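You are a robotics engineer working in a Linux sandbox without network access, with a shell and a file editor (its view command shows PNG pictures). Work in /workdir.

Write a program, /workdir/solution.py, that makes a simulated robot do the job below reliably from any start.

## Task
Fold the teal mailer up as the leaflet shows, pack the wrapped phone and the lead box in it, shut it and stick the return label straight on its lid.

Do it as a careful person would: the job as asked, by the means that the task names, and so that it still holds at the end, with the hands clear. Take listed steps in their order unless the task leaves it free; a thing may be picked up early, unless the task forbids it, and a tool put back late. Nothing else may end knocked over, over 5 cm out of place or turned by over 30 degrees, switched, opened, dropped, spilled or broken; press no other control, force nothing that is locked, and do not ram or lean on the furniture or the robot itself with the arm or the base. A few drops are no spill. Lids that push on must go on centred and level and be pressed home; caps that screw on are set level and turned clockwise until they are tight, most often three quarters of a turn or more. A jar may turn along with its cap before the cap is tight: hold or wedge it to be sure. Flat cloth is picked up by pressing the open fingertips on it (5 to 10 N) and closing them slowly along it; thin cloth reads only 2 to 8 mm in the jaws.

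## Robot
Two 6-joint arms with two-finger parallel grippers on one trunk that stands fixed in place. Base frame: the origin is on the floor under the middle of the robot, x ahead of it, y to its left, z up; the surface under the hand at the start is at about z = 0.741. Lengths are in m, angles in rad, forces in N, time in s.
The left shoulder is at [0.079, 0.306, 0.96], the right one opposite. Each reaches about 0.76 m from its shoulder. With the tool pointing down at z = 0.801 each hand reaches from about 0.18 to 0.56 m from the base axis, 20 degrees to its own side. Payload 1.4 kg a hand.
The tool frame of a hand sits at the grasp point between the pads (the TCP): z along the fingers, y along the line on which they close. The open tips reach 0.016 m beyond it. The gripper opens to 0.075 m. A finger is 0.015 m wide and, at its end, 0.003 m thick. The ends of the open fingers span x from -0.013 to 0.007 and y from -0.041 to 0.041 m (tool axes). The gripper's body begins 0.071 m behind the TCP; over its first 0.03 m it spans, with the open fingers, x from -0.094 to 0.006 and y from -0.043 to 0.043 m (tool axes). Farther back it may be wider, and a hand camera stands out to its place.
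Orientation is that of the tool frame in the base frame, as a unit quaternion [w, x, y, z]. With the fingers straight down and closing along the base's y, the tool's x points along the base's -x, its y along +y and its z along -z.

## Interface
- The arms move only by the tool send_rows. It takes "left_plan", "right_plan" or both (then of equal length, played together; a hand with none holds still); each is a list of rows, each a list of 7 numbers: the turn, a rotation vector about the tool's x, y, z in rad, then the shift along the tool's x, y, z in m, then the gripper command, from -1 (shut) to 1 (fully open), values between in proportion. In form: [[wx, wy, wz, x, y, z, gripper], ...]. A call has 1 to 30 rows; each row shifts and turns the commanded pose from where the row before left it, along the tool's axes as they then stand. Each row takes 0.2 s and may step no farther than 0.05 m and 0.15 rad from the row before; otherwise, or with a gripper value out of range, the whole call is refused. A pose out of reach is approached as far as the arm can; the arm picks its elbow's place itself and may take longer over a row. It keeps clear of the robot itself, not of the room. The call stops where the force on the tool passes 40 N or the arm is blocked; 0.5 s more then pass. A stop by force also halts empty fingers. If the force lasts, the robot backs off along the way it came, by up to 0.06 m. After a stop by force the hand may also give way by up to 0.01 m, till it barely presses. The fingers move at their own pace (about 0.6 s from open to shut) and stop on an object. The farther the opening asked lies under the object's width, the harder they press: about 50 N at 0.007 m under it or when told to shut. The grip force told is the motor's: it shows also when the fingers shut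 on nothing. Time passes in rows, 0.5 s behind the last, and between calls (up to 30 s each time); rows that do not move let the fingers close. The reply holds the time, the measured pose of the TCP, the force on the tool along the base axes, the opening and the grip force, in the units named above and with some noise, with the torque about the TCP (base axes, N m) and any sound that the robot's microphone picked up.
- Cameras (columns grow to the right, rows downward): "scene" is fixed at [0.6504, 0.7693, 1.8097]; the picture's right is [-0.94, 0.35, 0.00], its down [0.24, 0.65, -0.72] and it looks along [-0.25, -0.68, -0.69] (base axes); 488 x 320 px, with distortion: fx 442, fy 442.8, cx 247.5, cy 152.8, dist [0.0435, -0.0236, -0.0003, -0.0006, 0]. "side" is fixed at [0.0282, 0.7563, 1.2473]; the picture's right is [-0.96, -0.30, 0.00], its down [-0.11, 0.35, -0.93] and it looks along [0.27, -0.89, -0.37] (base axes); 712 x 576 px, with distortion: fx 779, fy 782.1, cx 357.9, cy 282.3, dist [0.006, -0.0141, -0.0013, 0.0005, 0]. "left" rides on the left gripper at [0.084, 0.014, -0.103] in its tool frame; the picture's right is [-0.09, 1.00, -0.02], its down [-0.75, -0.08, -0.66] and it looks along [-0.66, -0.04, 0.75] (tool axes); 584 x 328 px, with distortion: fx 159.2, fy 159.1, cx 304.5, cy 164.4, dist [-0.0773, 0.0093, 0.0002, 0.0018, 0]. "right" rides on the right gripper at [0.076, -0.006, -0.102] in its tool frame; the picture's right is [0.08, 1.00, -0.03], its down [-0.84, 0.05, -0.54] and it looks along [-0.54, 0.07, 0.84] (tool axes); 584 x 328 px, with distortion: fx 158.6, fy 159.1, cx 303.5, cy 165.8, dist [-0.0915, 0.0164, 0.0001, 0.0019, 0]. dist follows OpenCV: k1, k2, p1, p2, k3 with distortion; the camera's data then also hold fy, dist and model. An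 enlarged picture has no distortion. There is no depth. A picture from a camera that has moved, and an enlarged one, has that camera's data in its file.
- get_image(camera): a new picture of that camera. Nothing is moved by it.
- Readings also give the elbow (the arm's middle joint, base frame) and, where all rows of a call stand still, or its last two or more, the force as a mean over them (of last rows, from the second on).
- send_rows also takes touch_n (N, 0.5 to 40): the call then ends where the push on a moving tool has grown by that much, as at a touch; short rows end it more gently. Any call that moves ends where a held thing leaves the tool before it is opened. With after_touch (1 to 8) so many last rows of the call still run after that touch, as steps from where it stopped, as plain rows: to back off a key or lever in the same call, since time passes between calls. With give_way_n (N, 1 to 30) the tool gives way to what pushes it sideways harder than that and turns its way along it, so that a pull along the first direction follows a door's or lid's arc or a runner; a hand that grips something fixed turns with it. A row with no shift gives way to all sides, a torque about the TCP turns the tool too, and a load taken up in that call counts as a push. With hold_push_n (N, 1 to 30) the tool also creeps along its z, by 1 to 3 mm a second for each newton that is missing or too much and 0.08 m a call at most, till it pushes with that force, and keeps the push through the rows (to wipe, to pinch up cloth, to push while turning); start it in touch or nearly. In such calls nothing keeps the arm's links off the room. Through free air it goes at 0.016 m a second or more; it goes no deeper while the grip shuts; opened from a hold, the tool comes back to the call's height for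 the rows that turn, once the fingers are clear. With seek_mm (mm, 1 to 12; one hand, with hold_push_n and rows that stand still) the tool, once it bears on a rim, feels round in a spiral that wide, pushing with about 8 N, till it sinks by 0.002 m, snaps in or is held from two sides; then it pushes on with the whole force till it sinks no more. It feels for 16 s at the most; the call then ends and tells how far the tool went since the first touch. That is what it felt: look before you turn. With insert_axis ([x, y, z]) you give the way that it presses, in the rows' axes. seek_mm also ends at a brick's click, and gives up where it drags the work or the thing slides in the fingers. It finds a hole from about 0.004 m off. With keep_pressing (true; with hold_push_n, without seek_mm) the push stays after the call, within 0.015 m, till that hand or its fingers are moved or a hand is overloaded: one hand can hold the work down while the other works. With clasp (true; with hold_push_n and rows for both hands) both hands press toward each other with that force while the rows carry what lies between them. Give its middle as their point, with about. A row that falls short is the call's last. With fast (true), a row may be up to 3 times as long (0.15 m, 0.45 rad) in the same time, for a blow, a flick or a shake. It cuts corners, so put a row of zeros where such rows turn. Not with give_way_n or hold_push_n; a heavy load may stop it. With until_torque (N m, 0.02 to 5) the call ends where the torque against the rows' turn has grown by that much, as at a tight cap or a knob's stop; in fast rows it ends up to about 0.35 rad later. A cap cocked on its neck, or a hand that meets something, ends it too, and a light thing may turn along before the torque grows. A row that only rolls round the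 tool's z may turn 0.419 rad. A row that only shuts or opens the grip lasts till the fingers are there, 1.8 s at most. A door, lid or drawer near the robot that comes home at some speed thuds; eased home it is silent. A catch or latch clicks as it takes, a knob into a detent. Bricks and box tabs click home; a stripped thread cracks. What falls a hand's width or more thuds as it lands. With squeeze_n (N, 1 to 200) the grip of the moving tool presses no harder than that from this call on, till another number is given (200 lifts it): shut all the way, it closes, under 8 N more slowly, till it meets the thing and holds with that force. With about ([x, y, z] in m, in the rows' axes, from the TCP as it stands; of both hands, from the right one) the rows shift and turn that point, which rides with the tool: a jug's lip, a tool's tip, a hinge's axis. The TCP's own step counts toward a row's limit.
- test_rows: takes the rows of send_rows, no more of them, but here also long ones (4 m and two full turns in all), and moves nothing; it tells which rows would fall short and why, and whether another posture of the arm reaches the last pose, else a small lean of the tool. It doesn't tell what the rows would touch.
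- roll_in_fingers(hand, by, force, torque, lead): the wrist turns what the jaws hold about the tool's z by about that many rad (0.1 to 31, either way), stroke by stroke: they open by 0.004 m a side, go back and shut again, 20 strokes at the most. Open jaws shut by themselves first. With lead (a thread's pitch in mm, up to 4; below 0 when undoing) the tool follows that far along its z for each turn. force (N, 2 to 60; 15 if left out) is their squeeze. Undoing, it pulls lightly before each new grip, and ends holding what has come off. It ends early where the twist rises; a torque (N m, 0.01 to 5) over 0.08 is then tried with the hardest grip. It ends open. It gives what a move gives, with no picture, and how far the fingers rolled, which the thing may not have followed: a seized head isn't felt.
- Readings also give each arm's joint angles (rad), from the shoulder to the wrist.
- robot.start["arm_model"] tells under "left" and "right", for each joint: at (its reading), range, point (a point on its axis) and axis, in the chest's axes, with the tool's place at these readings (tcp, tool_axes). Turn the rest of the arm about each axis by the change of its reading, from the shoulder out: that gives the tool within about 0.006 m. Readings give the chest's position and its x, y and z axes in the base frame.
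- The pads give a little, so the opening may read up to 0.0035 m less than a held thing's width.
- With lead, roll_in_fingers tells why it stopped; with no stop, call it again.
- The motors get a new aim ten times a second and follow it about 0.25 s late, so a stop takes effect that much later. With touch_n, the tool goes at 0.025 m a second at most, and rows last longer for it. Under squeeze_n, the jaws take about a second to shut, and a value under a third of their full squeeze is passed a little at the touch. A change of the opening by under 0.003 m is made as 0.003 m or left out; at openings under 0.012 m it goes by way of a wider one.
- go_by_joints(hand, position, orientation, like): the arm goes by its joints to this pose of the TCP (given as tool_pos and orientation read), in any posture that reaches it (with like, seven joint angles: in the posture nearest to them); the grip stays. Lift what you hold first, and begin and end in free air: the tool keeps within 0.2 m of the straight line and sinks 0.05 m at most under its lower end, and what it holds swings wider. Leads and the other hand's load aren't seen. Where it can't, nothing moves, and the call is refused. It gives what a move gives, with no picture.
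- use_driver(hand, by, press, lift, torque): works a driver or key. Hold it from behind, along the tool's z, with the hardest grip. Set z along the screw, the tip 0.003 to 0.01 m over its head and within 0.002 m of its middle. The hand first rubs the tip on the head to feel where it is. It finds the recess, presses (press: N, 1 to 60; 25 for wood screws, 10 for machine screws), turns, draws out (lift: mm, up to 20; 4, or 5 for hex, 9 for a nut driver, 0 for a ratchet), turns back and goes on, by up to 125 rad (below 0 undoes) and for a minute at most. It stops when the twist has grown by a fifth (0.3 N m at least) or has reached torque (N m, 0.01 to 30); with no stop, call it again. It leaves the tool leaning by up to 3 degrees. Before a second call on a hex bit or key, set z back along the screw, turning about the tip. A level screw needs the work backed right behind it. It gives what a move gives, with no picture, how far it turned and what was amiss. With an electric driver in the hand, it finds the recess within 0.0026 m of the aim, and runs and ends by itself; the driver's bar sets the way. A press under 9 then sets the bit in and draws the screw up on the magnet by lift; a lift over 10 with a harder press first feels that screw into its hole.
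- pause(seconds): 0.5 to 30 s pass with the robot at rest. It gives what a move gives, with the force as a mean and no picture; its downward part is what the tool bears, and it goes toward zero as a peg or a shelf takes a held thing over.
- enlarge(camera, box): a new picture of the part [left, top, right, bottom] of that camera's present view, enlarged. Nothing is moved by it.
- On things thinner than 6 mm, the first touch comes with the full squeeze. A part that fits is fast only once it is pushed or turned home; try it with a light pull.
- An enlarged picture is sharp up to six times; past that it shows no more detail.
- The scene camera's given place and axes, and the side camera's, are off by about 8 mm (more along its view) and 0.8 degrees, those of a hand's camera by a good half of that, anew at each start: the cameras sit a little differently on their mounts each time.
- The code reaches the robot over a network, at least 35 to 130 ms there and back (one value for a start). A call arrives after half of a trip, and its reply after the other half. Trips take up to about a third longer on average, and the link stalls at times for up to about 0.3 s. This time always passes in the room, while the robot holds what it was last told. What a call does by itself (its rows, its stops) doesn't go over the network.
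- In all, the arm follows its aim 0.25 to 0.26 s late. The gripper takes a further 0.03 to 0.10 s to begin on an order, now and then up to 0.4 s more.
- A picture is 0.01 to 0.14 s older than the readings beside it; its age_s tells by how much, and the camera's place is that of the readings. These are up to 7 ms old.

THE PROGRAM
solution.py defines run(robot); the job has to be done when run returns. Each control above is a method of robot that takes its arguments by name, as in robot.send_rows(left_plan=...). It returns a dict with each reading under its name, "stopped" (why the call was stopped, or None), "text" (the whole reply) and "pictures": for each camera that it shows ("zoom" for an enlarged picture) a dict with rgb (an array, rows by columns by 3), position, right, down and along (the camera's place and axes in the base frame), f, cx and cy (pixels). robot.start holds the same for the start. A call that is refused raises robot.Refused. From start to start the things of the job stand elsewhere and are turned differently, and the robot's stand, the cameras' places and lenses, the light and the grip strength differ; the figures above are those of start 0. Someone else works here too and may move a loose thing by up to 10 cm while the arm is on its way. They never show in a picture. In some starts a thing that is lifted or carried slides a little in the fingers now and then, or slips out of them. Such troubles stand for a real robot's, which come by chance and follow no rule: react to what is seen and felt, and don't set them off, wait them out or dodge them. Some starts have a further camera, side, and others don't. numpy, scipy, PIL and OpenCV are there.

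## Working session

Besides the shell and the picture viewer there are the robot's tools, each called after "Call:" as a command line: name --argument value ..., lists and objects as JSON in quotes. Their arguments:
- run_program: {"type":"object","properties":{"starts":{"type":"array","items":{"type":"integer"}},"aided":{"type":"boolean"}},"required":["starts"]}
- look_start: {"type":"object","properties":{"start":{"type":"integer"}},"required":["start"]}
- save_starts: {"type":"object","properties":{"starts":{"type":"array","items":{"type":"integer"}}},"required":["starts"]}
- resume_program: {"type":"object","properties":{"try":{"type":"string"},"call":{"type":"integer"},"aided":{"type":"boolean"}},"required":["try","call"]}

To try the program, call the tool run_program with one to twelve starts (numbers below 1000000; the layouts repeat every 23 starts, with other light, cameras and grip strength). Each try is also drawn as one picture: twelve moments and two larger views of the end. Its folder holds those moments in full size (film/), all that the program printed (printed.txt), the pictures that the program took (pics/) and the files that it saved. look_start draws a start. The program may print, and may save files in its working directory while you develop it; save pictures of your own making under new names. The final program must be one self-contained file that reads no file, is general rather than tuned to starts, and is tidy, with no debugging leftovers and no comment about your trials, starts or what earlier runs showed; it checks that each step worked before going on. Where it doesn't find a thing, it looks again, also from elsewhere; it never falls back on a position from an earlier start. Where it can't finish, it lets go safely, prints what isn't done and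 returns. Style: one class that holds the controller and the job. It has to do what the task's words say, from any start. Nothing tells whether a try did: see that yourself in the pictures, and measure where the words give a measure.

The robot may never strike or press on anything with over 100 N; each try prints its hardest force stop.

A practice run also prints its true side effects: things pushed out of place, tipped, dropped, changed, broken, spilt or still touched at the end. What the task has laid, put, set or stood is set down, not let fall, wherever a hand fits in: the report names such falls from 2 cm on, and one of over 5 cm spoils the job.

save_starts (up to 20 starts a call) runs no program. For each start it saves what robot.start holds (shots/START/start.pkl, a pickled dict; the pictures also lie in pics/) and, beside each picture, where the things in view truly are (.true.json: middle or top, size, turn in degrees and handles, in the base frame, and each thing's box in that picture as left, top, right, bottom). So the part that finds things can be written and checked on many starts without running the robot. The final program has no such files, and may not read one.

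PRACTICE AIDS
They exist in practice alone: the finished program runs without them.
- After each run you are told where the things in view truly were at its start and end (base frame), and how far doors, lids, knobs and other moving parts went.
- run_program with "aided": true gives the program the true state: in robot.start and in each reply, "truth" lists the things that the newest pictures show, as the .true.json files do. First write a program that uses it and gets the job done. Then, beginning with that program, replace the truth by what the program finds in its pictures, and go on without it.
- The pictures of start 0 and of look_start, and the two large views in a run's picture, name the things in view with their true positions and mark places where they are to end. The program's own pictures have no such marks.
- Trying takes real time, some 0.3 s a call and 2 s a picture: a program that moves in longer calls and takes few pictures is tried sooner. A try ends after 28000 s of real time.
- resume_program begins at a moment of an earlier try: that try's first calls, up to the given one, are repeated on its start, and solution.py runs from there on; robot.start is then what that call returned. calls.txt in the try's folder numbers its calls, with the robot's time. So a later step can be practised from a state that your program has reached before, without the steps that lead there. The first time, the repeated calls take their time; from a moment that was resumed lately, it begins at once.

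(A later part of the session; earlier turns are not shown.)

Call:
run_program --starts '[0,4,13,14,9,3]' --aided true

```text
start 0: the program ran to its end; ended at 136 s after 107 calls; force stops 0; side effects: none; picture: runs/074_start0/film.png
truly, at the start (base frame, m): teal mailer middle [0.268, -0.105, 0.742], turned -62.0 degrees; wrapped phone middle [0.499, 0.028, 0.751], turned -93.0 degrees; teal mailer inside top [0.271, -0.104, 0.743], turned -62.0 degrees; lead box middle [0.38, 0.076, 0.752], turned -162.0 degrees; return label middle [0.363, -0.404, 0.816], turned -117.0 degrees; teal mailer right inner wall middle [0.352, -0.267, 0.742], turned to -0.0 degrees (shut 90.0, open 0.0); label feeder middle [0.396, -0.421, 0.778], turned -117.0 degrees; teal mailer right wall top middle [0.338, -0.239, 0.742], turned to -0.0 degrees (shut 90.0, open 0.0); teal mailer right outer wall middle [0.323, -0.212, 0.742], turned to -0.0 degrees (shut 90.0, open 0.0); teal mailer right front ear middle [0.246, -0.244, 0.742], turned to -0.0 degrees (shut 90.0, open 0.0); teal mailer right back ear middle [0.394, -0.167, 0.742], turned to -0.0 degrees (shut 90.0, open 0.0); green wide plug middle [0.26, -0.506, 0.745], turned 130.0 degrees; blue wide plug middle [0.281, -0.528, 0.746], turned 167.0 degrees; teal mailer front wall middle [0.193, -0.145, 0.742], turned to -0.0 degrees (shut 90.0, open 0.0); blue small plug middle [0.297, -0.548, 0.745], turned 172.0 degrees; teal mailer right lid wing middle [0.467, -0.118, 0.742], turned to 0.0 degrees (shut 90.0, open 0.0)
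truly, at the end (base frame, m): teal mailer middle [0.268, -0.105, 0.742], turned -62.0 degrees; wrapped phone middle [0.406, 0.373, 0.749], turned 89.0 degrees; teal mailer inside top [0.271, -0.104, 0.743], turned -62.0 degrees; lead box middle [0.308, 0.373, 0.75], turned 89.0 degrees; return label middle [0.363, -0.404, 0.816], turned -117.0 degrees; teal mailer left outer wall middle [0.212, 0.001, 0.742], turned to 0.0 degrees (shut 90.0, open 0.0); teal mailer left wall top middle [0.197, 0.028, 0.742], turned to -0.0 degrees (shut 90.0, open 0.0); teal mailer left inner wall middle [0.183, 0.056, 0.742], turned to -0.0 degrees (shut 90.0, open 0.0); teal mailer left front ear middle [0.141, -0.044, 0.742], turned to 0.0 degrees (shut 90.0, open 0.0); teal mailer left back ear middle [0.289, 0.033, 0.742], turned to 0.0 degrees (shut 90.0, open 0.0); teal mailer front wall middle [0.193, -0.145, 0.742], turned to 0.0 degrees (shut 90.0, open 0.0); teal mailer back wall middle [0.343, -0.066, 0.742], turned to 0.0 degrees (shut 90.0, open 0.0); teal mailer left lid wing middle [0.37, 0.066, 0.742], turned to 0.0 degrees (shut 90.0, open 0.0); label feeder middle [0.396, -0.421, 0.778], turned -117.0 degrees; teal mailer right inner wall middle [0.352, -0.267, 0.742], turned to -0.0 degrees (shut 90.0, open 0.0); teal mailer lid middle [0.417, -0.027, 0.742], turned to 0.0 degrees (shut 90.0, open 0.0)
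truly, parts that move: teal mailer right inner wall turns from 90 (shut) to 0 (open) degrees: -0 at the start, -0 to -0 on the way, -0 at the end; teal mailer right wall top turns from 90 (shut) to 0 (open) degrees: -0 at the start, -0 to -0 on the way, -0 at the end; teal mailer right outer wall turns from 90 (shut) to 0 (open) degrees: -0 at the start, -0 to -0 on the way, 0 at the end; teal mailer right front ear turns from 90 (shut) to 0 (open) degrees: -0 at the start, -0 to -0 on the way, 0 at the end; teal mailer right back ear turns from 90 (shut) to 0 (open) degrees: -0 at the start, -0 to -0 on the way, 0 at the end; teal mailer front wall turns from 90 (shut) to 0 (open) degrees: -0 at the start, -0 to -0 on the way, 0 at the end; teal mailer right lid wing turns from 90 (shut) to 0 (open) degrees: 0 at the start, 0 to 0 on the way, 0 at the end; teal mailer left lid wing turns from 90 (shut) to 0 (open) degrees: -0 at the start, -0 to -0 on the way, 0 at the end

start 4: the program ran to its end; ended at 569 s after 342 calls; force stops 0; side effects: mailer is still touched; mailer front is still touched; picture: runs/074_start4/film.png
truly, at the start (base frame, m): teal mailer middle [0.435, -0.017, 0.735], turned -128.0 degrees; wrapped phone middle [0.63, 0.184, 0.742], turned 178.0 degrees; teal mailer inside top [0.438, -0.019, 0.736], turned -128.0 degrees; lead box middle [0.507, 0.25, 0.743], turned -175.0 degrees; return label middle [0.609, -0.317, 0.809], turned -79.0 degrees; teal mailer right wall top middle [0.342, -0.136, 0.735], turned to 0.0 degrees (shut 90.0, open 0.0); teal mailer right inner wall middle [0.323, -0.16, 0.735], turned to 0.0 degrees (shut 90.0, open 0.0); teal mailer right outer wall middle [0.361, -0.111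, 0.735], turned to -0.0 degrees (shut 90.0, open 0.0); teal mailer right front ear middle [0.3, -0.055, 0.735], turned to -0.0 degrees (shut 90.0, open 0.0); teal mailer right back ear middle [0.431, -0.157, 0.735], turned to 0.0 degrees (shut 90.0, open 0.0); teal mailer front wall middle [0.368, 0.035, 0.735], turned to 0.0 degrees (shut 90.0, open 0.0); teal mailer back wall middle [0.502, -0.069, 0.735], turned to -0.0 degrees (shut 90.0, open 0.0); teal mailer right lid wing middle [0.505, -0.204, 0.735], turned to 0.0 degrees (shut 90.0, open 0.0); teal mailer lid middle [0.568, -0.121, 0.735], turned to -0.0 degrees (shut 90.0, open 0.0); teal mailer left front ear middle [0.439, 0.124, 0.735], turned to -0.0 degrees (shut 90.0, open 0.0); teal mailer left outer wall middle [0.509, 0.078, 0.735], turned to -0.0 degrees (shut 90.0, open 0.0)
truly, at the end (base frame, m): teal mailer middle [0.42, 0.063, 0.735], turned -114.0 degrees; wrapped phone middle [0.459, 0.379, 0.742], turned -92.0 degrees; teal mailer inside top [0.424, 0.062, 0.736], turned -114.0 degrees; lead box middle [0.359, 0.373, 0.743], turned -91.0 degrees; return label middle [0.609, -0.317, 0.809], turned -79.0 degrees; teal mailer right front ear middle [0.299, -0.006, 0.742], turned to 1.1 degrees (shut 90.0, open 0.0); teal mailer right outer wall middle [0.371, -0.046, 0.735], turned to 0.1 degrees (shut 90.0, open 0.0); teal mailer front wall middle [0.344, 0.097, 0.742], turned to 15.1 degrees (shut 90.0, open 0.0); teal mailer right wall top middle [0.358, -0.075, 0.735], turned to -0.2 degrees (shut 90.0, open 0.0); teal mailer right inner wall middle [0.346, -0.103, 0.735], turned to 0.8 degrees (shut 90.0, open 0.0); teal mailer right back ear middle [0.442, -0.066, 0.761], turned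 to -34.4 degrees (shut 90.0, open 0.0); teal mailer back wall middle [0.474, 0.039, 0.764], turned to 84.4 degrees (shut 90.0, open 0.0); teal mailer right lid wing middle [0.439, -0.059, 0.849], turned to 1.0 degrees (shut 90.0, open 0.0); teal mailer left front ear middle [0.391, 0.2, 0.742], turned to 1.2 degrees (shut 90.0, open 0.0); teal mailer left lid wing middle [0.513, 0.132, 0.85], turned to 30.2 degrees (shut 90.0, open 0.0); teal mailer lid middle [0.482, 0.036, 0.847], turned to -0.4 degrees (shut 90.0, open 0.0)
truly, parts that move: teal mailer right wall top turns from 90 (shut) to 0 (open) degrees: 0 at the start, -1.4 to 2.8 on the way, -0.2 at the end; teal mailer right inner wall turns from 90 (shut) to 0 (open) degrees: 0 at the start, -1.2 to 2.5 on the way, 0.8 at the end; teal mailer right outer wall turns from 90 (shut) to 0 (open) degrees: -0 at the start, -4.7 to 6.1 on the way, 0.1 at the end; teal mailer right front ear turns from 90 (shut) to 0 (open) degrees: -0 at the start, -0 to 1.3 on the way, 1.1 at the end; teal mailer right back ear turns from 90 (shut) to 0 (open) degrees: 0 at the start, -79.8 to 0.5 on the way, -34.4 at the end; teal mailer front wall turns from 90 (shut) to 0 (open) degrees: 0 at the start, 0 to 101.4 on the way, 15.1 at the end; teal mailer back wall turns from 90 (shut) to 0 (open) degrees: -0 at the start, -0 to 151.2 on the way, 84.4 at the end; teal mailer right lid wing turns from 90 (shut) to 0 (open) degrees: 0 at the start, -3.6 to 1 on the way, 1 at the end

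start 13: the program ran to its end; ended at 410 s after 237 calls; force stops 0; side effects: none; picture: runs/074_start13/film.png
truly, at the start (base frame, m): teal mailer middle [0.369, -0.085, 0.74], turned -91.0 degrees; wrapped phone middle [0.63, 0.156, 0.747], turned -166.0 degrees; teal mailer inside top [0.373, -0.085, 0.741], turned -91.0 degrees; lead box middle [0.42, 0.243, 0.748], turned -94.0 degrees; return label middle [0.586, -0.318, 0.814], turned -114.0 degrees; teal mailer left inner wall middle [0.371, 0.097, 0.74], turned to 0.0 degrees (shut 90.0, open 0.0); teal mailer left wall top middle [0.371, 0.066, 0.74], turned to 0.0 degrees (shut 90.0, open 0.0); teal mailer left front ear middle [0.287, 0.029, 0.74], turned to -0.0 degrees (shut 90.0, open 0.0); teal mailer left outer wall middle [0.37, 0.035, 0.74], turned to -0.0 degrees (shut 90.0, open 0.0); teal mailer left back ear middle [0.453, 0.027, 0.74], turned to 0.0 degrees (shut 90.0, open 0.0); teal mailer front wall middle [0.284, -0.084, 0.74], turned to 0.0 degrees (shut 90.0, open 0.0); green wide plug middle [0.412, -0.484, 0.743], turned -176.0 degrees; teal mailer left lid wing middle [0.54, 0.017, 0.74], turned to 0.0 degrees (shut 90.0, open 0.0); teal mailer back wall middle [0.454, -0.086, 0.74], turned to -0.0 degrees (shut 90.0, open 0.0); green small plug middle [0.447, -0.534, 0.743], turned -166.0 degrees; teal mailer right inner wall middle [0.366, -0.267, 0.74], turned to 0.0 degrees (shut 90.0, open 0.0)
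truly, at the end (base frame, m): teal mailer middle [0.443, 0.06, 0.74], turned -92.0 degrees; wrapped phone middle [0.414, 0.369, 0.747], turned 90.0 degrees; teal mailer inside top [0.447, 0.06, 0.741], turned -92.0 degrees; lead box middle [0.313, 0.367, 0.748], turned -89.0 degrees; return label middle [0.586, -0.318, 0.814], turned -114.0 degrees; teal mailer left front ear middle [0.384, 0.175, 0.767], turned to -11.4 degrees (shut 90.0, open 0.0); teal mailer right front ear middle [0.407, -0.029, 0.769], turned to 86.1 degrees (shut 90.0, open 0.0); teal mailer left inner wall middle [0.449, 0.242, 0.741], turned to 0.3 degrees (shut 90.0, open 0.0); teal mailer right inner wall middle [0.436, -0.122, 0.741], turned to 0.9 degrees (shut 90.0, open 0.0); teal mailer left wall top middle [0.448, 0.211, 0.74], turned to 1.2 degrees (shut 90.0, open 0.0); teal mailer right wall top middle [0.437, -0.091, 0.74], turned to 0.8 degrees (shut 90.0, open 0.0); teal mailer left outer wall middle [0.447, 0.18, 0.74], turned to 0.0 degrees (shut 90.0, open 0.0); teal mailer right outer wall middle [0.439, -0.06, 0.74], turned to -0.0 degrees (shut 90.0, open 0.0); teal mailer right back ear middle [0.484, -0.032, 0.775], turned to 85.3 degrees (shut 90.0, open 0.0); teal mailer left lid wing middle [0.54, 0.16, 0.848], turned to 19.2 degrees (shut 90.0, open 0.0); teal mailer right lid wing middle [0.539, -0.048, 0.845], turned to -0.8 degrees (shut 90.0, open 0.0)
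truly, parts that move: teal mailer left inner wall turns from 90 (shut) to 0 (open) degrees: 0 at the start, 0 to 0.3 on the way, 0.3 at the end; teal mailer left wall top turns from 90 (shut) to 0 (open) degrees: 0 at the start, 0 to 2.1 on the way, 1.2 at the end; teal mailer left front ear turns from 90 (shut) to 0 (open) degrees: -0 at the start, -27.7 to -0 on the way, -11.4 at the end; teal mailer left outer wall turns from 90 (shut) to 0 (open) degrees: -0 at the start, -0 to 2.9 on the way, 0 at the end; teal mailer left back ear turns from 90 (shut) to 0 (open) degrees: 0 at the start, -19.5 to 1.4 on the way, -5.5 at the end; teal mailer front wall turns from 90 (shut) to 0 (open) degrees: 0 at the start, 0 to 150 on the way, 86.6 at the end; teal mailer left lid wing turns from 90 (shut) to 0 (open) degrees: 0 at the start, 0 to 29.6 on the way, 19.2 at the end; teal mailer back wall turns from 90 (shut) to 0 (open) degrees: -0 at the start, -0 to 150.6 on the way, 66.9 at the end

start 14: the program ran to its end; ended at 526 s after 311 calls; force stops 0; side effects: mailer front is still touched; picture: runs/074_start14/film.png
truly, at the start (base frame, m): teal mailer middle [0.36, -0.04, 0.737], turned -100.0 degrees; wrapped phone middle [0.601, 0.161, 0.744], turned -140.0 degrees; teal mailer inside top [0.364, -0.041, 0.738], turned -100.0 degrees; lead box middle [0.392, 0.243, 0.745], turned -154.0 degrees; return label middle [0.521, -0.296, 0.811], turned -110.0 degrees; teal mailer left front ear middle [0.297, 0.085, 0.737], turned to -0.0 degrees (shut 90.0, open 0.0); teal mailer right outer wall middle [0.339, -0.159, 0.737], turned to -0.0 degrees (shut 90.0, open 0.0); teal mailer right front ear middle [0.258, -0.137,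 0.737], turned to -0.0 degrees (shut 90.0, open 0.0); teal mailer left wall top middle [0.386, 0.109, 0.737], turned to 0.0 degrees (shut 90.0, open 0.0); teal mailer right wall top middle [0.334, -0.189, 0.737], turned to 0.0 degrees (shut 90.0, open 0.0); teal mailer left outer wall middle [0.381, 0.078, 0.737], turned to -0.0 degrees (shut 90.0, open 0.0); teal mailer left inner wall middle [0.391, 0.139, 0.737], turned to 0.0 degrees (shut 90.0, open 0.0); teal mailer front wall middle [0.277, -0.026, 0.737], turned to 0.0 degrees (shut 90.0, open 0.0); teal mailer right inner wall middle [0.329, -0.22, 0.737], turned to 0.0 degrees (shut 90.0, open 0.0); teal mailer right back ear middle [0.423, -0.166, 0.737], turned to 0.0 degrees (shut 90.0, open 0.0); teal mailer back wall middle [0.444, -0.055, 0.737], turned to -0.0 degrees (shut 90.0, open 0.0)
truly, at the end (base frame, m): teal mailer middle [0.438, 0.06, 0.737], turned -92.0 degrees; wrapped phone middle [0.401, 0.384, 0.744], turned -92.0 degrees; teal mailer inside top [0.442, 0.06, 0.738], turned -92.0 degrees; lead box middle [0.302, 0.375, 0.745], turned 89.0 degrees; return label middle [0.521, -0.296, 0.811], turned -110.0 degrees; teal mailer right front ear middle [0.402, -0.028, 0.765], turned to 87.4 degrees (shut 90.0, open 0.0); teal mailer front wall middle [0.381, 0.062, 0.766], turned to 88.1 degrees (shut 90.0, open 0.0); teal mailer right outer wall middle [0.433, -0.06, 0.737], turned to 0.7 degrees (shut 90.0, open 0.0); teal mailer right back ear middle [0.468, -0.034, 0.765], turned to 80.3 degrees (shut 90.0, open 0.0); teal mailer right wall top middle [0.432, -0.091, 0.737], turned to 0.9 degrees (shut 90.0, open 0.0); teal mailer right inner wall middle [0.431, -0.122, 0.738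], turned to 0.9 degrees (shut 90.0, open 0.0); teal mailer back wall middle [0.495, 0.058, 0.766], turned to 87.0 degrees (shut 90.0, open 0.0); teal mailer right lid wing middle [0.497, -0.047, 0.851], turned to -0.9 degrees (shut 90.0, open 0.0); teal mailer left wall top middle [0.441, 0.149, 0.795], turned to 87.7 degrees (shut 90.0, open 0.0); teal mailer left front ear middle [0.409, 0.15, 0.765], turned to 89.5 degrees (shut 90.0, open 0.0); teal mailer lid middle [0.5, 0.058, 0.85], turned to -0.5 degrees (shut 90.0, open 0.0)
truly, parts that move: teal mailer left front ear turns from 90 (shut) to 0 (open) degrees: -0 at the start, -27.7 to 151.7 on the way, 89.5 at the end; teal mailer right outer wall turns from 90 (shut) to 0 (open) degrees: -0 at the start, -0 to 11.1 on the way, 0.7 at the end; teal mailer right front ear turns from 90 (shut) to 0 (open) degrees: -0 at the start, -27.7 to 152 on the way, 87.4 at the end; teal mailer left wall top turns from 90 (shut) to 0 (open) degrees: 0 at the start, 0 to 91.6 on the way, 87.7 at the end; teal mailer right wall top turns from 90 (shut) to 0 (open) degrees: 0 at the start, 0 to 2.9 on the way, 0.9 at the end; teal mailer left outer wall turns from 90 (shut) to 0 (open) degrees: -0 at the start, -0 to 89.8 on the way, 89.5 at the end; teal mailer left inner wall turns from 90 (shut) to 0 (open) degrees: 0 at the start, 0 to 106.8 on the way, 91.6 at the end; teal mailer front wall turns from 90 (shut) to 0 (open) degrees: 0 at the start, 0 to 150 on the way, 88.1 at the end

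start 9: the program ran to its end; ended at 563 s after 336 calls; force stops 0; side effects: mailer front is still touched; picture: runs/074_start9/film.png
truly, at the start (base frame, m): teal mailer middle [0.28, -0.035, 0.745], turned -114.0 degrees; wrapped phone middle [0.454, 0.212, 0.752], turned -122.0 degrees; teal mailer inside top [0.284, -0.037, 0.746], turned -114.0 degrees; lead box middle [0.306, 0.288, 0.754], turned -31.0 degrees; return label middle [0.339, -0.304, 0.819], turned -105.0 degrees; teal mailer right back ear middle [0.31, -0.173, 0.745], turned to 0.0 degrees (shut 90.0, open 0.0); teal mailer left inner wall middle [0.354, 0.131, 0.745], turned to 0.0 degrees (shut 90.0, open 0.0); teal mailer left wall top middle [0.342, 0.103, 0.745], turned to 0.0 degrees (shut 90.0, open 0.0); teal mailer right outer wall middle [0.231, -0.145, 0.745], turned to -0.0 degrees (shut 90.0, open 0.0); teal mailer left front ear middle [0.25, 0.102, 0.745], turned to -0.0 degrees (shut 90.0, open 0.0); teal mailer left outer wall middle [0.329, 0.074, 0.745], turned to -0.0 degrees (shut 90.0, open 0.0); teal mailer right wall top middle [0.218, -0.174, 0.745], turned to 0.0 degrees (shut 90.0, open 0.0); teal mailer back wall middle [0.358, -0.07, 0.745], turned to -0.0 degrees (shut 90.0, open 0.0); teal mailer right lid wing middle [0.393, -0.2, 0.745], turned to 0.0 degrees (shut 90.0, open 0.0); teal mailer right inner wall middle [0.206, -0.202, 0.745], turned to 0.0 degrees (shut 90.0, open 0.0); teal mailer lid middle [0.434, -0.104, 0.745], turned to -0.0 degrees (shut 90.0, open 0.0)
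truly, at the end (base frame, m): teal mailer middle [0.442, 0.059, 0.745], turned -91.0 degrees; wrapped phone middle [0.407, 0.375, 0.752], turned -89.0 degrees; teal mailer inside top [0.446, 0.059, 0.746], turned -91.0 degrees; lead box middle [0.306, 0.371, 0.754], turned -90.0 degrees; return label middle [0.339, -0.304, 0.819], turned -105.0 degrees; teal mailer right front ear middle [0.407, -0.03, 0.774], turned to 86.7 degrees (shut 90.0, open 0.0); teal mailer front wall middle [0.385, 0.061, 0.774], turned to 86.8 degrees (shut 90.0, open 0.0); teal mailer right outer wall middle [0.439, -0.061, 0.745], turned to 0.7 degrees (shut 90.0, open 0.0); teal mailer right back ear middle [0.478, -0.033, 0.777], turned to 82.5 degrees (shut 90.0, open 0.0); teal mailer right wall top middle [0.438, -0.092, 0.746], turned to 0.9 degrees (shut 90.0, open 0.0); teal mailer right inner wall middle [0.438, -0.123, 0.747], turned to 0.9 degrees (shut 90.0, open 0.0); teal mailer back wall middle [0.504, 0.058, 0.773], turned to 78.2 degrees (shut 90.0, open 0.0); teal mailer left inner wall middle [0.445, 0.162, 0.81], turned to 73.7 degrees (shut 90.0, open 0.0); teal mailer left wall top middle [0.446, 0.186, 0.793], turned to 24.3 degrees (shut 90.0, open 0.0); teal mailer left front ear middle [0.412, 0.149, 0.774], turned to 88.6 degrees (shut 90.0, open 0.0); teal mailer right lid wing middle [0.519, -0.047, 0.857], turned to -0.9 degrees (shut 90.0, open 0.0)
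truly, parts that move: teal mailer right back ear turns from 90 (shut) to 0 (open) degrees: 0 at the start, -11.5 to 144.7 on the way, 82.5 at the end; teal mailer left inner wall turns from 90 (shut) to 0 (open) degrees: 0 at the start, 0 to 129.5 on the way, 73.7 at the end; teal mailer left wall top turns from 90 (shut) to 0 (open) degrees: 0 at the start, 0 to 48.7 on the way, 24.3 at the end; teal mailer right outer wall turns from 90 (shut) to 0 (open) degrees: -0 at the start, -0 to 10.5 on the way, 0.7 at the end; teal mailer left front ear turns from 90 (shut) to 0 (open) degrees: -0 at the start, -16.5 to 154.3 on the way, 88.6 at the end; teal mailer left outer wall turns from 90 (shut) to 0 (open) degrees: -0 at the start, -0 to 90.5 on the way, 51.8 at the end; teal mailer right wall top turns from 90 (shut) to 0 (open) degrees: 0 at the start, 0 to 2.8 on the way, 0.9 at the end; teal mailer back wall turns from 90 (shut) to 0 (open) degrees: -0 at the start, -0 to 151 on the way, 78.2 at the end

start 3: the program ran to its end; ended at 512 s after 313 calls; force stops 0; side effects: mailer front is still touched; picture: runs/074_start3/film.png
truly, at the start (base frame, m): teal mailer middle [0.32, -0.077, 0.74], turned -74.0 degrees; wrapped phone middle [0.576, 0.203, 0.747], turned 28.0 degrees; teal mailer inside top [0.324, -0.076, 0.741], turned -74.0 degrees; lead box middle [0.429, 0.212, 0.749], turned -87.0 degrees; return label middle [0.403, -0.345, 0.814], turned -67.0 degrees; teal mailer right outer wall middle [0.353, -0.192, 0.74], turned to -0.0 degrees (shut 90.0, open 0.0); teal mailer right wall top middle [0.362, -0.223, 0.74], turned to 0.0 degrees (shut 90.0, open 0.0); teal mailer right back ear middle [0.432,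 -0.163, 0.74], turned to 0.0 degrees (shut 90.0, open 0.0); teal mailer right inner wall middle [0.37, -0.252, 0.74], turned to 0.0 degrees (shut 90.0, open 0.0); teal mailer right front ear middle [0.271, -0.209, 0.74], turned to -0.0 degrees (shut 90.0, open 0.0); teal mailer left inner wall middle [0.27, 0.098, 0.74], turned to 0.0 degrees (shut 90.0, open 0.0); teal mailer left back ear middle [0.369, 0.055, 0.74], turned to 0.0 degrees (shut 90.0, open 0.0); teal mailer back wall middle [0.402, -0.054, 0.74], turned to -0.0 degrees (shut 90.0, open 0.0); teal mailer left wall top middle [0.279, 0.068, 0.74], turned to 0.0 degrees (shut 90.0, open 0.0); teal mailer front wall middle [0.239, -0.1, 0.74], turned to 0.0 degrees (shut 90.0, open 0.0); teal mailer left lid wing middle [0.456, 0.07, 0.74], turned to 0.0 degrees (shut 90.0, open 0.0)
truly, at the end (base frame, m): teal mailer middle [0.426, 0.059, 0.74], turned -90.0 degrees; wrapped phone middle [0.406, 0.372, 0.747], turned 89.0 degrees; teal mailer inside top [0.43, 0.059, 0.741], turned -90.0 degrees; lead box middle [0.307, 0.373, 0.749], turned -90.0 degrees; return label middle [0.403, -0.345, 0.814], turned -67.0 degrees; teal mailer right front ear middle [0.394, -0.032, 0.768], turned to 84.3 degrees (shut 90.0, open 0.0); teal mailer front wall middle [0.369, 0.058, 0.769], turned to 87.9 degrees (shut 90.0, open 0.0); teal mailer right outer wall middle [0.427, -0.061, 0.74], turned to 0.6 degrees (shut 90.0, open 0.0); teal mailer right back ear middle [0.46, -0.032, 0.769], turned to 84.6 degrees (shut 90.0, open 0.0); teal mailer right wall top middle [0.427, -0.093, 0.74], turned to 0.7 degrees (shut 90.0, open 0.0); teal mailer right inner wall middle [0.427, -0.123, 0.741], turned to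 0.8 degrees (shut 90.0, open 0.0); teal mailer back wall middle [0.484, 0.059, 0.769], turned to 86.9 degrees (shut 90.0, open 0.0); teal mailer right lid wing middle [0.489, -0.046, 0.854], turned to -0.8 degrees (shut 90.0, open 0.0); teal mailer left wall top middle [0.426, 0.147, 0.799], turned to 88.6 degrees (shut 90.0, open 0.0); teal mailer left front ear middle [0.394, 0.147, 0.769], turned to 89.5 degrees (shut 90.0, open 0.0); teal mailer left lid wing middle [0.481, 0.161, 0.856], turned to 19.9 degrees (shut 90.0, open 0.0)
truly, parts that move: teal mailer right outer wall turns from 90 (shut) to 0 (open) degrees: -0 at the start, -0 to 11 on the way, 0.6 at the end; teal mailer right wall top turns from 90 (shut) to 0 (open) degrees: 0 at the start, 0 to 2.9 on the way, 0.7 at the end; teal mailer right back ear turns from 90 (shut) to 0 (open) degrees: 0 at the start, -7.8 to 148 on the way, 84.6 at the end; teal mailer right inner wall turns from 90 (shut) to 0 (open) degrees: 0 at the start, 0 to 2.4 on the way, 0.8 at the end; teal mailer right front ear turns from 90 (shut) to 0 (open) degrees: -0 at the start, -35.3 to 147.1 on the way, 84.3 at the end; teal mailer left inner wall turns from 90 (shut) to 0 (open) degrees: 0 at the start, 0 to 107.1 on the way, 91.8 at the end; teal mailer left back ear turns from 90 (shut) to 0 (open) degrees: 0 at the start, -17.6 to 151.6 on the way, 89.5 at the end; teal mailer back wall turns from 90 (shut) to 0 (open) degrees: -0 at the start, -0.1 to 149.3 on the way, 86.9 at the end
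```

```bash
cd /workdir; rm -f view/a.png; dev/L 0 6 250 >/dev/null; for d in runs/074*; do echo "# $d"; grep -v "things\|grasp\|== check\|gauge\| cal \|touch\| over 148" $d/out.txt | awk '!/look/ || /bw=[89]/ {print}' | cut -c1-190 | sed 's/ c[0-9]*\]/]/' | grep -v "look.*[lr]be=[6-9]" ; done
```

```text
# runs/074_start0
[56 t65]  [ 262. -106.] -62.2 err [0. 0.] -0.2 tilt 0 
  !! call 106 t135 ['left_plan'] STOP left hand short: row 14 (row 14: the arm would meet the robot's body; short by 0.013 m and 0.017 rad) stopped in row 15 (left hand): the arm was blocked
[106 t135] FAILED RuntimeError('force stop') [('d1', 1264), ('drag', 962), ('fly', 523), ('move', 384), ('move_both', 1350), ('move_both', 394), ('send', 454), ('g', 1322)]
# runs/074_start13
[56 t66]  [360. -89.] -90.8 err [0. 0.] 0.2 tilt 0 
[128 t174] 9 8:13 3 14:22 3 18:24 4 20:31 3 rest 8.9
[137 t187] scoop l (120.3,171.1,2.7) miss (6,-1,-7) rot 2 F (2,3,-1) gap 0.0 lW=18
[166 t258] pressed 11 l (68.7,16.7,24.1) miss (1,11,5) rot 2 F (2,9,14) gap 0.0 bw=148 lbe=-20 lW=19
[173 t273] look 426 0.70 [425.  61.] -91.2 err [-0.  2.] -0.2 tilt 0 bw=82 l=2 lW=23(19) rbe=0(-8)
[200 t339] pressed 1 l (67.6,-32.9,17.8) miss (-0,-17,-2) rot 4 F (2,-9,9) gap 0.0 fw=150 bw=81 lfe=-28 lbe=-6 rfe=-28 rbe=-9
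# runs/074_start14
[56 t67]  [364. -44.] -100.0 err [0. 0.] 0.0 tilt 0 
[128 t180] 12 8:8 3 16:20 3 20:28 4 22:35 3 rest 11.9
[136 t193] scoop l (117.1,168.7,2.2) miss (3,-3,-8) rot 2 F (0,2,-1) gap 0.0 lW=19
[165 t265] pressed 11 l (68.1,16.2,26.0) miss (0,11,7) rot 2 F (2,7,15) gap 0.0 bw=148 lbe=-20 lW=20
[172 t280] look 508 0.81 [426.  63.] -91.4 err [-0.  3.] 0.6 tilt 0 bw=83 lW=22(20) rbe=0(-9) rwt=9(0) riw=-9(-0)
[199 t346] pressed 1 l (65.8,-29.7,18.7) miss (-2,-13,-1) rot 3 F (3,-8,8) gap 0.0 fw=150 bw=81 lfe=-28 lbe=-6 rfe=-28 rbe=-9
[205 t358] look 575 0.76 [437.  56.] -92.3 err [1. 0.] -0.3 tilt 0 fw=84 bw=81 l=2 lfe=-12(-12) lbe=0(-6) lW=21(20) rfe=-11(-12) riw=2(1)
[213 t370] look 197 0.52 [437.  55.] -92.7 err [0. 0.] 0.3 tilt 0 fw=91(89) bw=80(81) l=2(1) lfe=-12(-12) lbe=0(-6) lW=23(20) rfe=-14(-12) riw=3(1)
[267 t479] nudge l (72.0,54.3,43.8) miss (2,7,-3) rot 2 F (1,7,-2) gap 0.0 fw=92 bw=92 lfe=88 lbe=89 lW=19 rfe=88 rbe=80
[278 t492] tipped (3,-1,17) yaw 0 tilt 11 fw=89 lfe=88 lbe=89 rfe=87 rbe=80 row=11
[286 t503]  (5,4,0) yaw -1 tilt 0 fw=89 lfe=89 lbe=89 lW=20 low=88 lwt=82 liw=12 rfe=87 rbe=80
[286 t503] bent l (45.9,-7.0,61.0) miss (-0,1,1) rot 1 F (1,1,3) gap 55.1 
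[291 t508]  (5,4,0) yaw -1 tilt 0 fw=89 bw=84 lfe=90 lbe=90 low=89 lwt=92 liw=67 rfe=87 rbe=80
[291 t508] 155 l (66.1,-9.6,22.4) miss (-2,-1,-1) rot 1 F (1,-3,2) gap 26.5 
  !! call 292 t510 ['left_plan'] STOP stopped in row 4 (left hand): the held thing left the tool
[299 t514]  (4,5,1) yaw -1 tilt 1 fw=88 lfe=90 lbe=90 lW=20 low=90 lwt=74 liw=107 rfe=87 rbe=80
[299 t514] pinch l (86.8,-7.2,23.4) miss (-4,-3,-3) rot 1 F (-1,-2,1) gap 6.2 
  !! call 300 t517 ['left_plan']  heard: click, click
[302 t517]  (3,5,0) yaw -1 tilt 0 fw=88 bw=87 lfe=90 lbe=90 low=90 lwt=89 liw=92 rfe=87 rbe=80
[302 t517] down l (86.5,-9.1,7.8) miss (-5,-9,-10) rot 3 F (-2,-0,9) gap 6.5 
[309 t524] end (0,3,0) yaw 0 tilt 0 fw=88 bw=87 lfe=90 lwt=88 rfe=87 rbe=80
# runs/074_start3
[56 t64]  [320. -79.] -74.1 err [0. 0.] -0.1 tilt 0 
[124 t169] 3 8:7 2 16:19 2 20:28 2 22:29 1 rest 9.3
[133 t183] scoop l (119.2,171.8,2.3) miss (5,-0,-8) rot 1 F (0,2,-1) gap 0.0 lW=17
[162 t254] pressed 11 l (68.9,19.6,25.4) miss (1,14,6) rot 3 F (2,6,16) gap 0.0 bw=147 lbe=-18 lW=20
[169 t269] look 480 0.78 [424.  60.] -91.1 err [-2.  2.] -0.1 tilt 0 bw=82 l=3 lW=17(20) rbe=0(-8)
[196 t333] pressed 1 l (67.0,-30.6,18.7) miss (-1,-14,-1) rot 4 F (4,-8,11) gap 0.0 fw=152 bw=81 lfe=-35 lbe=-4 rfe=-35 rbe=-8
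[267 t468] nudge l (72.9,53.6,43.7) miss (3,7,-3) rot 2 F (0,7,-2) gap 0.0 fw=92 bw=92 lfe=86 lbe=87 lW=20 rfe=84 rbe=85
[278 t480] tipped (3,0,17) yaw 0 tilt 11 fw=88 lfe=86 lbe=87 rfe=84 rbe=85 row=11
[286 t491]  (6,2,0) yaw 0 tilt 0 fw=88 lfe=90 lbe=90 lW=20 low=90 lwt=76 liw=17 rfe=84 rbe=85
[286 t491] bent l (43.8,-5.8,62.6) miss (-2,3,3) rot 1 F (0,-1,2) gap 55.5 
[293 t495]  (6,2,0) yaw 0 tilt 0 fw=88 lfe=90 lbe=90 lW=20 low=90 lwt=96 liw=66 rfe=84 rbe=85
[293 t495] 155 l (65.9,-9.5,21.4) miss (-3,-1,-2) rot 1 F (1,-1,2) gap 26.5 
  !! call 294 t497 ['left_plan'] STOP stopped in row 4 (left hand): the held thing left the tool
[301 t500]  (5,4,1) yaw 0 tilt 1 fw=88 lfe=90 lbe=90 lW=20 low=90 lwt=73 liw=107 rfe=84 rbe=85
[301 t500] pinch l (87.1,-6.6,23.7) miss (-4,-3,-2) rot 1 F (-0,-1,-0) gap 6.3 
  !! call 302 t503 ['left_plan']  heard: click, click
[304 t503]  (4,4,0) yaw 0 tilt 0 fw=88 bw=86 lfe=90 lbe=90 low=90 lwt=89 liw=92 rfe=84 rbe=85
[304 t503] down l (86.8,-8.3,6.2) miss (-4,-8,-12) rot 3 F (-2,-0,8) gap 6.7 
[311 t511] end (-0,0,0) yaw 0 tilt 0 fw=88 bw=87 lfe=90 lW=20 lwt=89 rfe=84 rbe=85
# runs/074_start4
[56 t66]  [433. -15.] -127.9 err [0. 0.] 0.1 tilt 0 
[152 t213] 18 8:7 5 16:19 5 20:31 41 rest 6.5
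[164 t230] 18 8:5 4 16:20 5 20:31 5 rest 13.1
[173 t243] scoop l (119.2,173.6,10.6) miss (5,2,1) rot 1 F (1,-0,0) gap 0.0 lW=25
[202 t314] pressed 11 l (64.4,12.8,24.3) miss (-4,7,5) rot 2 F (1,8,15) gap 0.0 bw=150 lbe=-25 lW=19
[209 t328] look 380 0.63 [426.  61.] -92.7 err [-1.  1.] 0.3 tilt 0 bw=87 lW=12(19) rbe=0(-12)
[236 t393] pressed 1 l (63.8,-44.9,8.8) miss (-4,-29,-11) rot 6 F (-0,-8,4) gap 0.0 fw=93 bw=81 lbe=-9 rbe=-12
[266 t454] look 194 0.52 [417.  85.] -108.3 err [-0.  1.] -0.3 tilt 0 bw=84(83) lbe=0(-9) lW=19(19) rbe=-37
[272 t462] look 469 0.66 [412.  80.] -106.6 err [-0.  2.] 0.4 tilt 0 fw=14 bw=82 l=-2 lW=18(19) rbe=-38(-34)
[280 t473] look 166 0.50 [414.  79.] -106.8 err [1. 1.] 0.2 tilt 0 fw=7(9) bw=83(81) lW=18(19) rbe=-38(-34) rwt=-6(-0)
[301 t523] nudge l (72.2,51.0,45.8) miss (2,4,-1) rot 16 F (3,5,-1) gap 0.0 fw=9 bw=92 lbe=50 lW=30
[312 t536] tipped (0,2,0) yaw 0 tilt 0 fw=12 lbe=50 rbe=-34
[318 t547]  (1,1,0) yaw 0 tilt 0 fw=15 bw=84 lbe=50 lW=30
[318 t547] bent l (43.4,-10.5,56.5) miss (-2,-3,-3) rot 1 F (2,3,-2) gap 55.6 
[323 t551]  (1,1,0) yaw 0 tilt 0 fw=15 bw=84 lbe=50
[323 t551] 155 l (65.1,-21.7,12.5) miss (-4,-14,-11) rot 3 F (-1,0,1) gap 26.4 
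[328 t556]  (1,1,0) yaw 0 tilt 0 fw=15 bw=84 lbe=50 lW=30
[328 t556] pinch l (88.7,-6.0,23.8) miss (-2,-2,-2) rot 1 F (-0,0,-3) gap 0.0 
[331 t558]  (1,1,0) yaw 0 tilt 0 fw=15 bw=84 lbe=50
[331 t558] down l (88.2,-21.1,2.5) miss (-3,-21,-15) rot 4 F (-0,-4,13) gap 0.0 
  !! call 335 t563 ['left_plan']  left hand short: row 2 (row 2: the arm would meet the other arm; short by 0.014 m and 0.017 rad)
[340 t567] end (1,1,0) yaw 0 tilt 0 fw=15 bw=84 lW=30 rbe=-34
# runs/074_start9
[56 t69]  [276. -35.] -114.2 err [0. 0.] -0.2 tilt 0 
[149 t208] 0 8:9 1 16:21 2 19:28 35 rest 4.7
[158 t222] scoop l (120.3,172.6,3.9) miss (6,1,-6) rot 2 F (2,2,-3) gap 0.0 lW=18
[187 t297] pressed 11 l (64.4,13.9,24.5) miss (-4,8,5) rot 2 F (0,8,14) gap 0.0 bw=150 lbe=-25 lW=19
[194 t312] look 468 0.76 [421.  61.] -92.5 err [-0.  2.] -0.5 tilt 0 bw=85 lW=17(19) rbe=0(-11)
  !! call 202 t334 ['left_plan'] STOP stopped in row 4 (left hand): the held thing left the tool
[215 t360] look 343 0.50 [433.  58.] -92.6 err [-1.  2.] -0.6 tilt 0 fw=49 bw=80 l=3 lW=21(19) rbe=0(-12)
[222 t380] pressed 1 l (65.8,-37.3,15.8) miss (-2,-21,-4) rot 5 F (3,-8,10) gap 0.0 fw=145 bw=81 lfe=-16 lbe=-9 rfe=-16 rbe=-12
[228 t392] look 574 0.74 [434.  57.] -92.6 err [0. 0.] 0.4 tilt 0 fw=82 bw=80 l=2 lfe=-4(-3) lbe=0(-9) lW=20(19) rfe=-3(-3)
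[237 t406] look 208 0.53 [433.  56.] -92.3 err [ 0. -0.] -0.3 tilt 0 fw=88(89) bw=80(81) l=2(1) lfe=-3(-3) lbe=0(-9) lW=22(19) rfe=-3(-3)
[289 t514] nudge l (74.6,53.7,42.4) miss (5,7,-5) rot 3 F (-0,6,-1) gap 0.0 fw=92 bw=92 lfe=89 lbe=83 lW=42 rfe=87 rbe=83
[300 t527] tipped (4,0,16) yaw -0 tilt 11 fw=88 lfe=89 lbe=83 rfe=87 rbe=83 row=10
[308 t539]  (5,4,0) yaw -1 tilt 0 fw=88 lfe=90 lbe=96 lW=62 low=90 lwt=48 liw=42 rfe=87 rbe=83
[308 t539] bent l (43.4,-4.3,64.4) miss (-3,4,4) rot 1 F (0,0,3) gap 55.5 
[315 t544]  (5,4,0) yaw -1 tilt 0 fw=88 lfe=90 lbe=90 lW=62 low=90 lwt=26 liw=114 rfe=87 rbe=83
[315 t544] 155 l (59.7,-4.3,34.6) miss (-8,4,11) rot 2 F (3,-7,13) gap 28.5 
  !! call 316 t546 ['left_plan'] STOP stopped in row 4 (left hand): the held thing left the tool
[323 t550]  (5,8,0) yaw -1 tilt 0 fw=87 lfe=90 lbe=90 lW=62 low=90 lwt=42 liw=116 rfe=87 rbe=83
[323 t550] pinch l (82.9,0.3,32.2) miss (-8,4,6) rot 2 F (0,-3,6) gap 14.6 
[327 t553]  (5,9,0) yaw -1 tilt 0 fw=86 bw=77 lfe=90 lbe=90 lW=62 low=90 lwt=44 liw=119 rfe=87 rbe=83
[327 t553] down l (79.1,2.0,19.3) miss (-12,2,1) rot 3 F (-1,-2,14) gap 17.7 
  !! call 329 t556 ['left_plan'] STOP stopped in row 1 (left hand): the held thing left the tool
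[334 t561] end (1,6,0) yaw -0 tilt 0 fw=87 bw=78 lfe=89 lwt=24 liw=74 rfe=87 rbe=82
```

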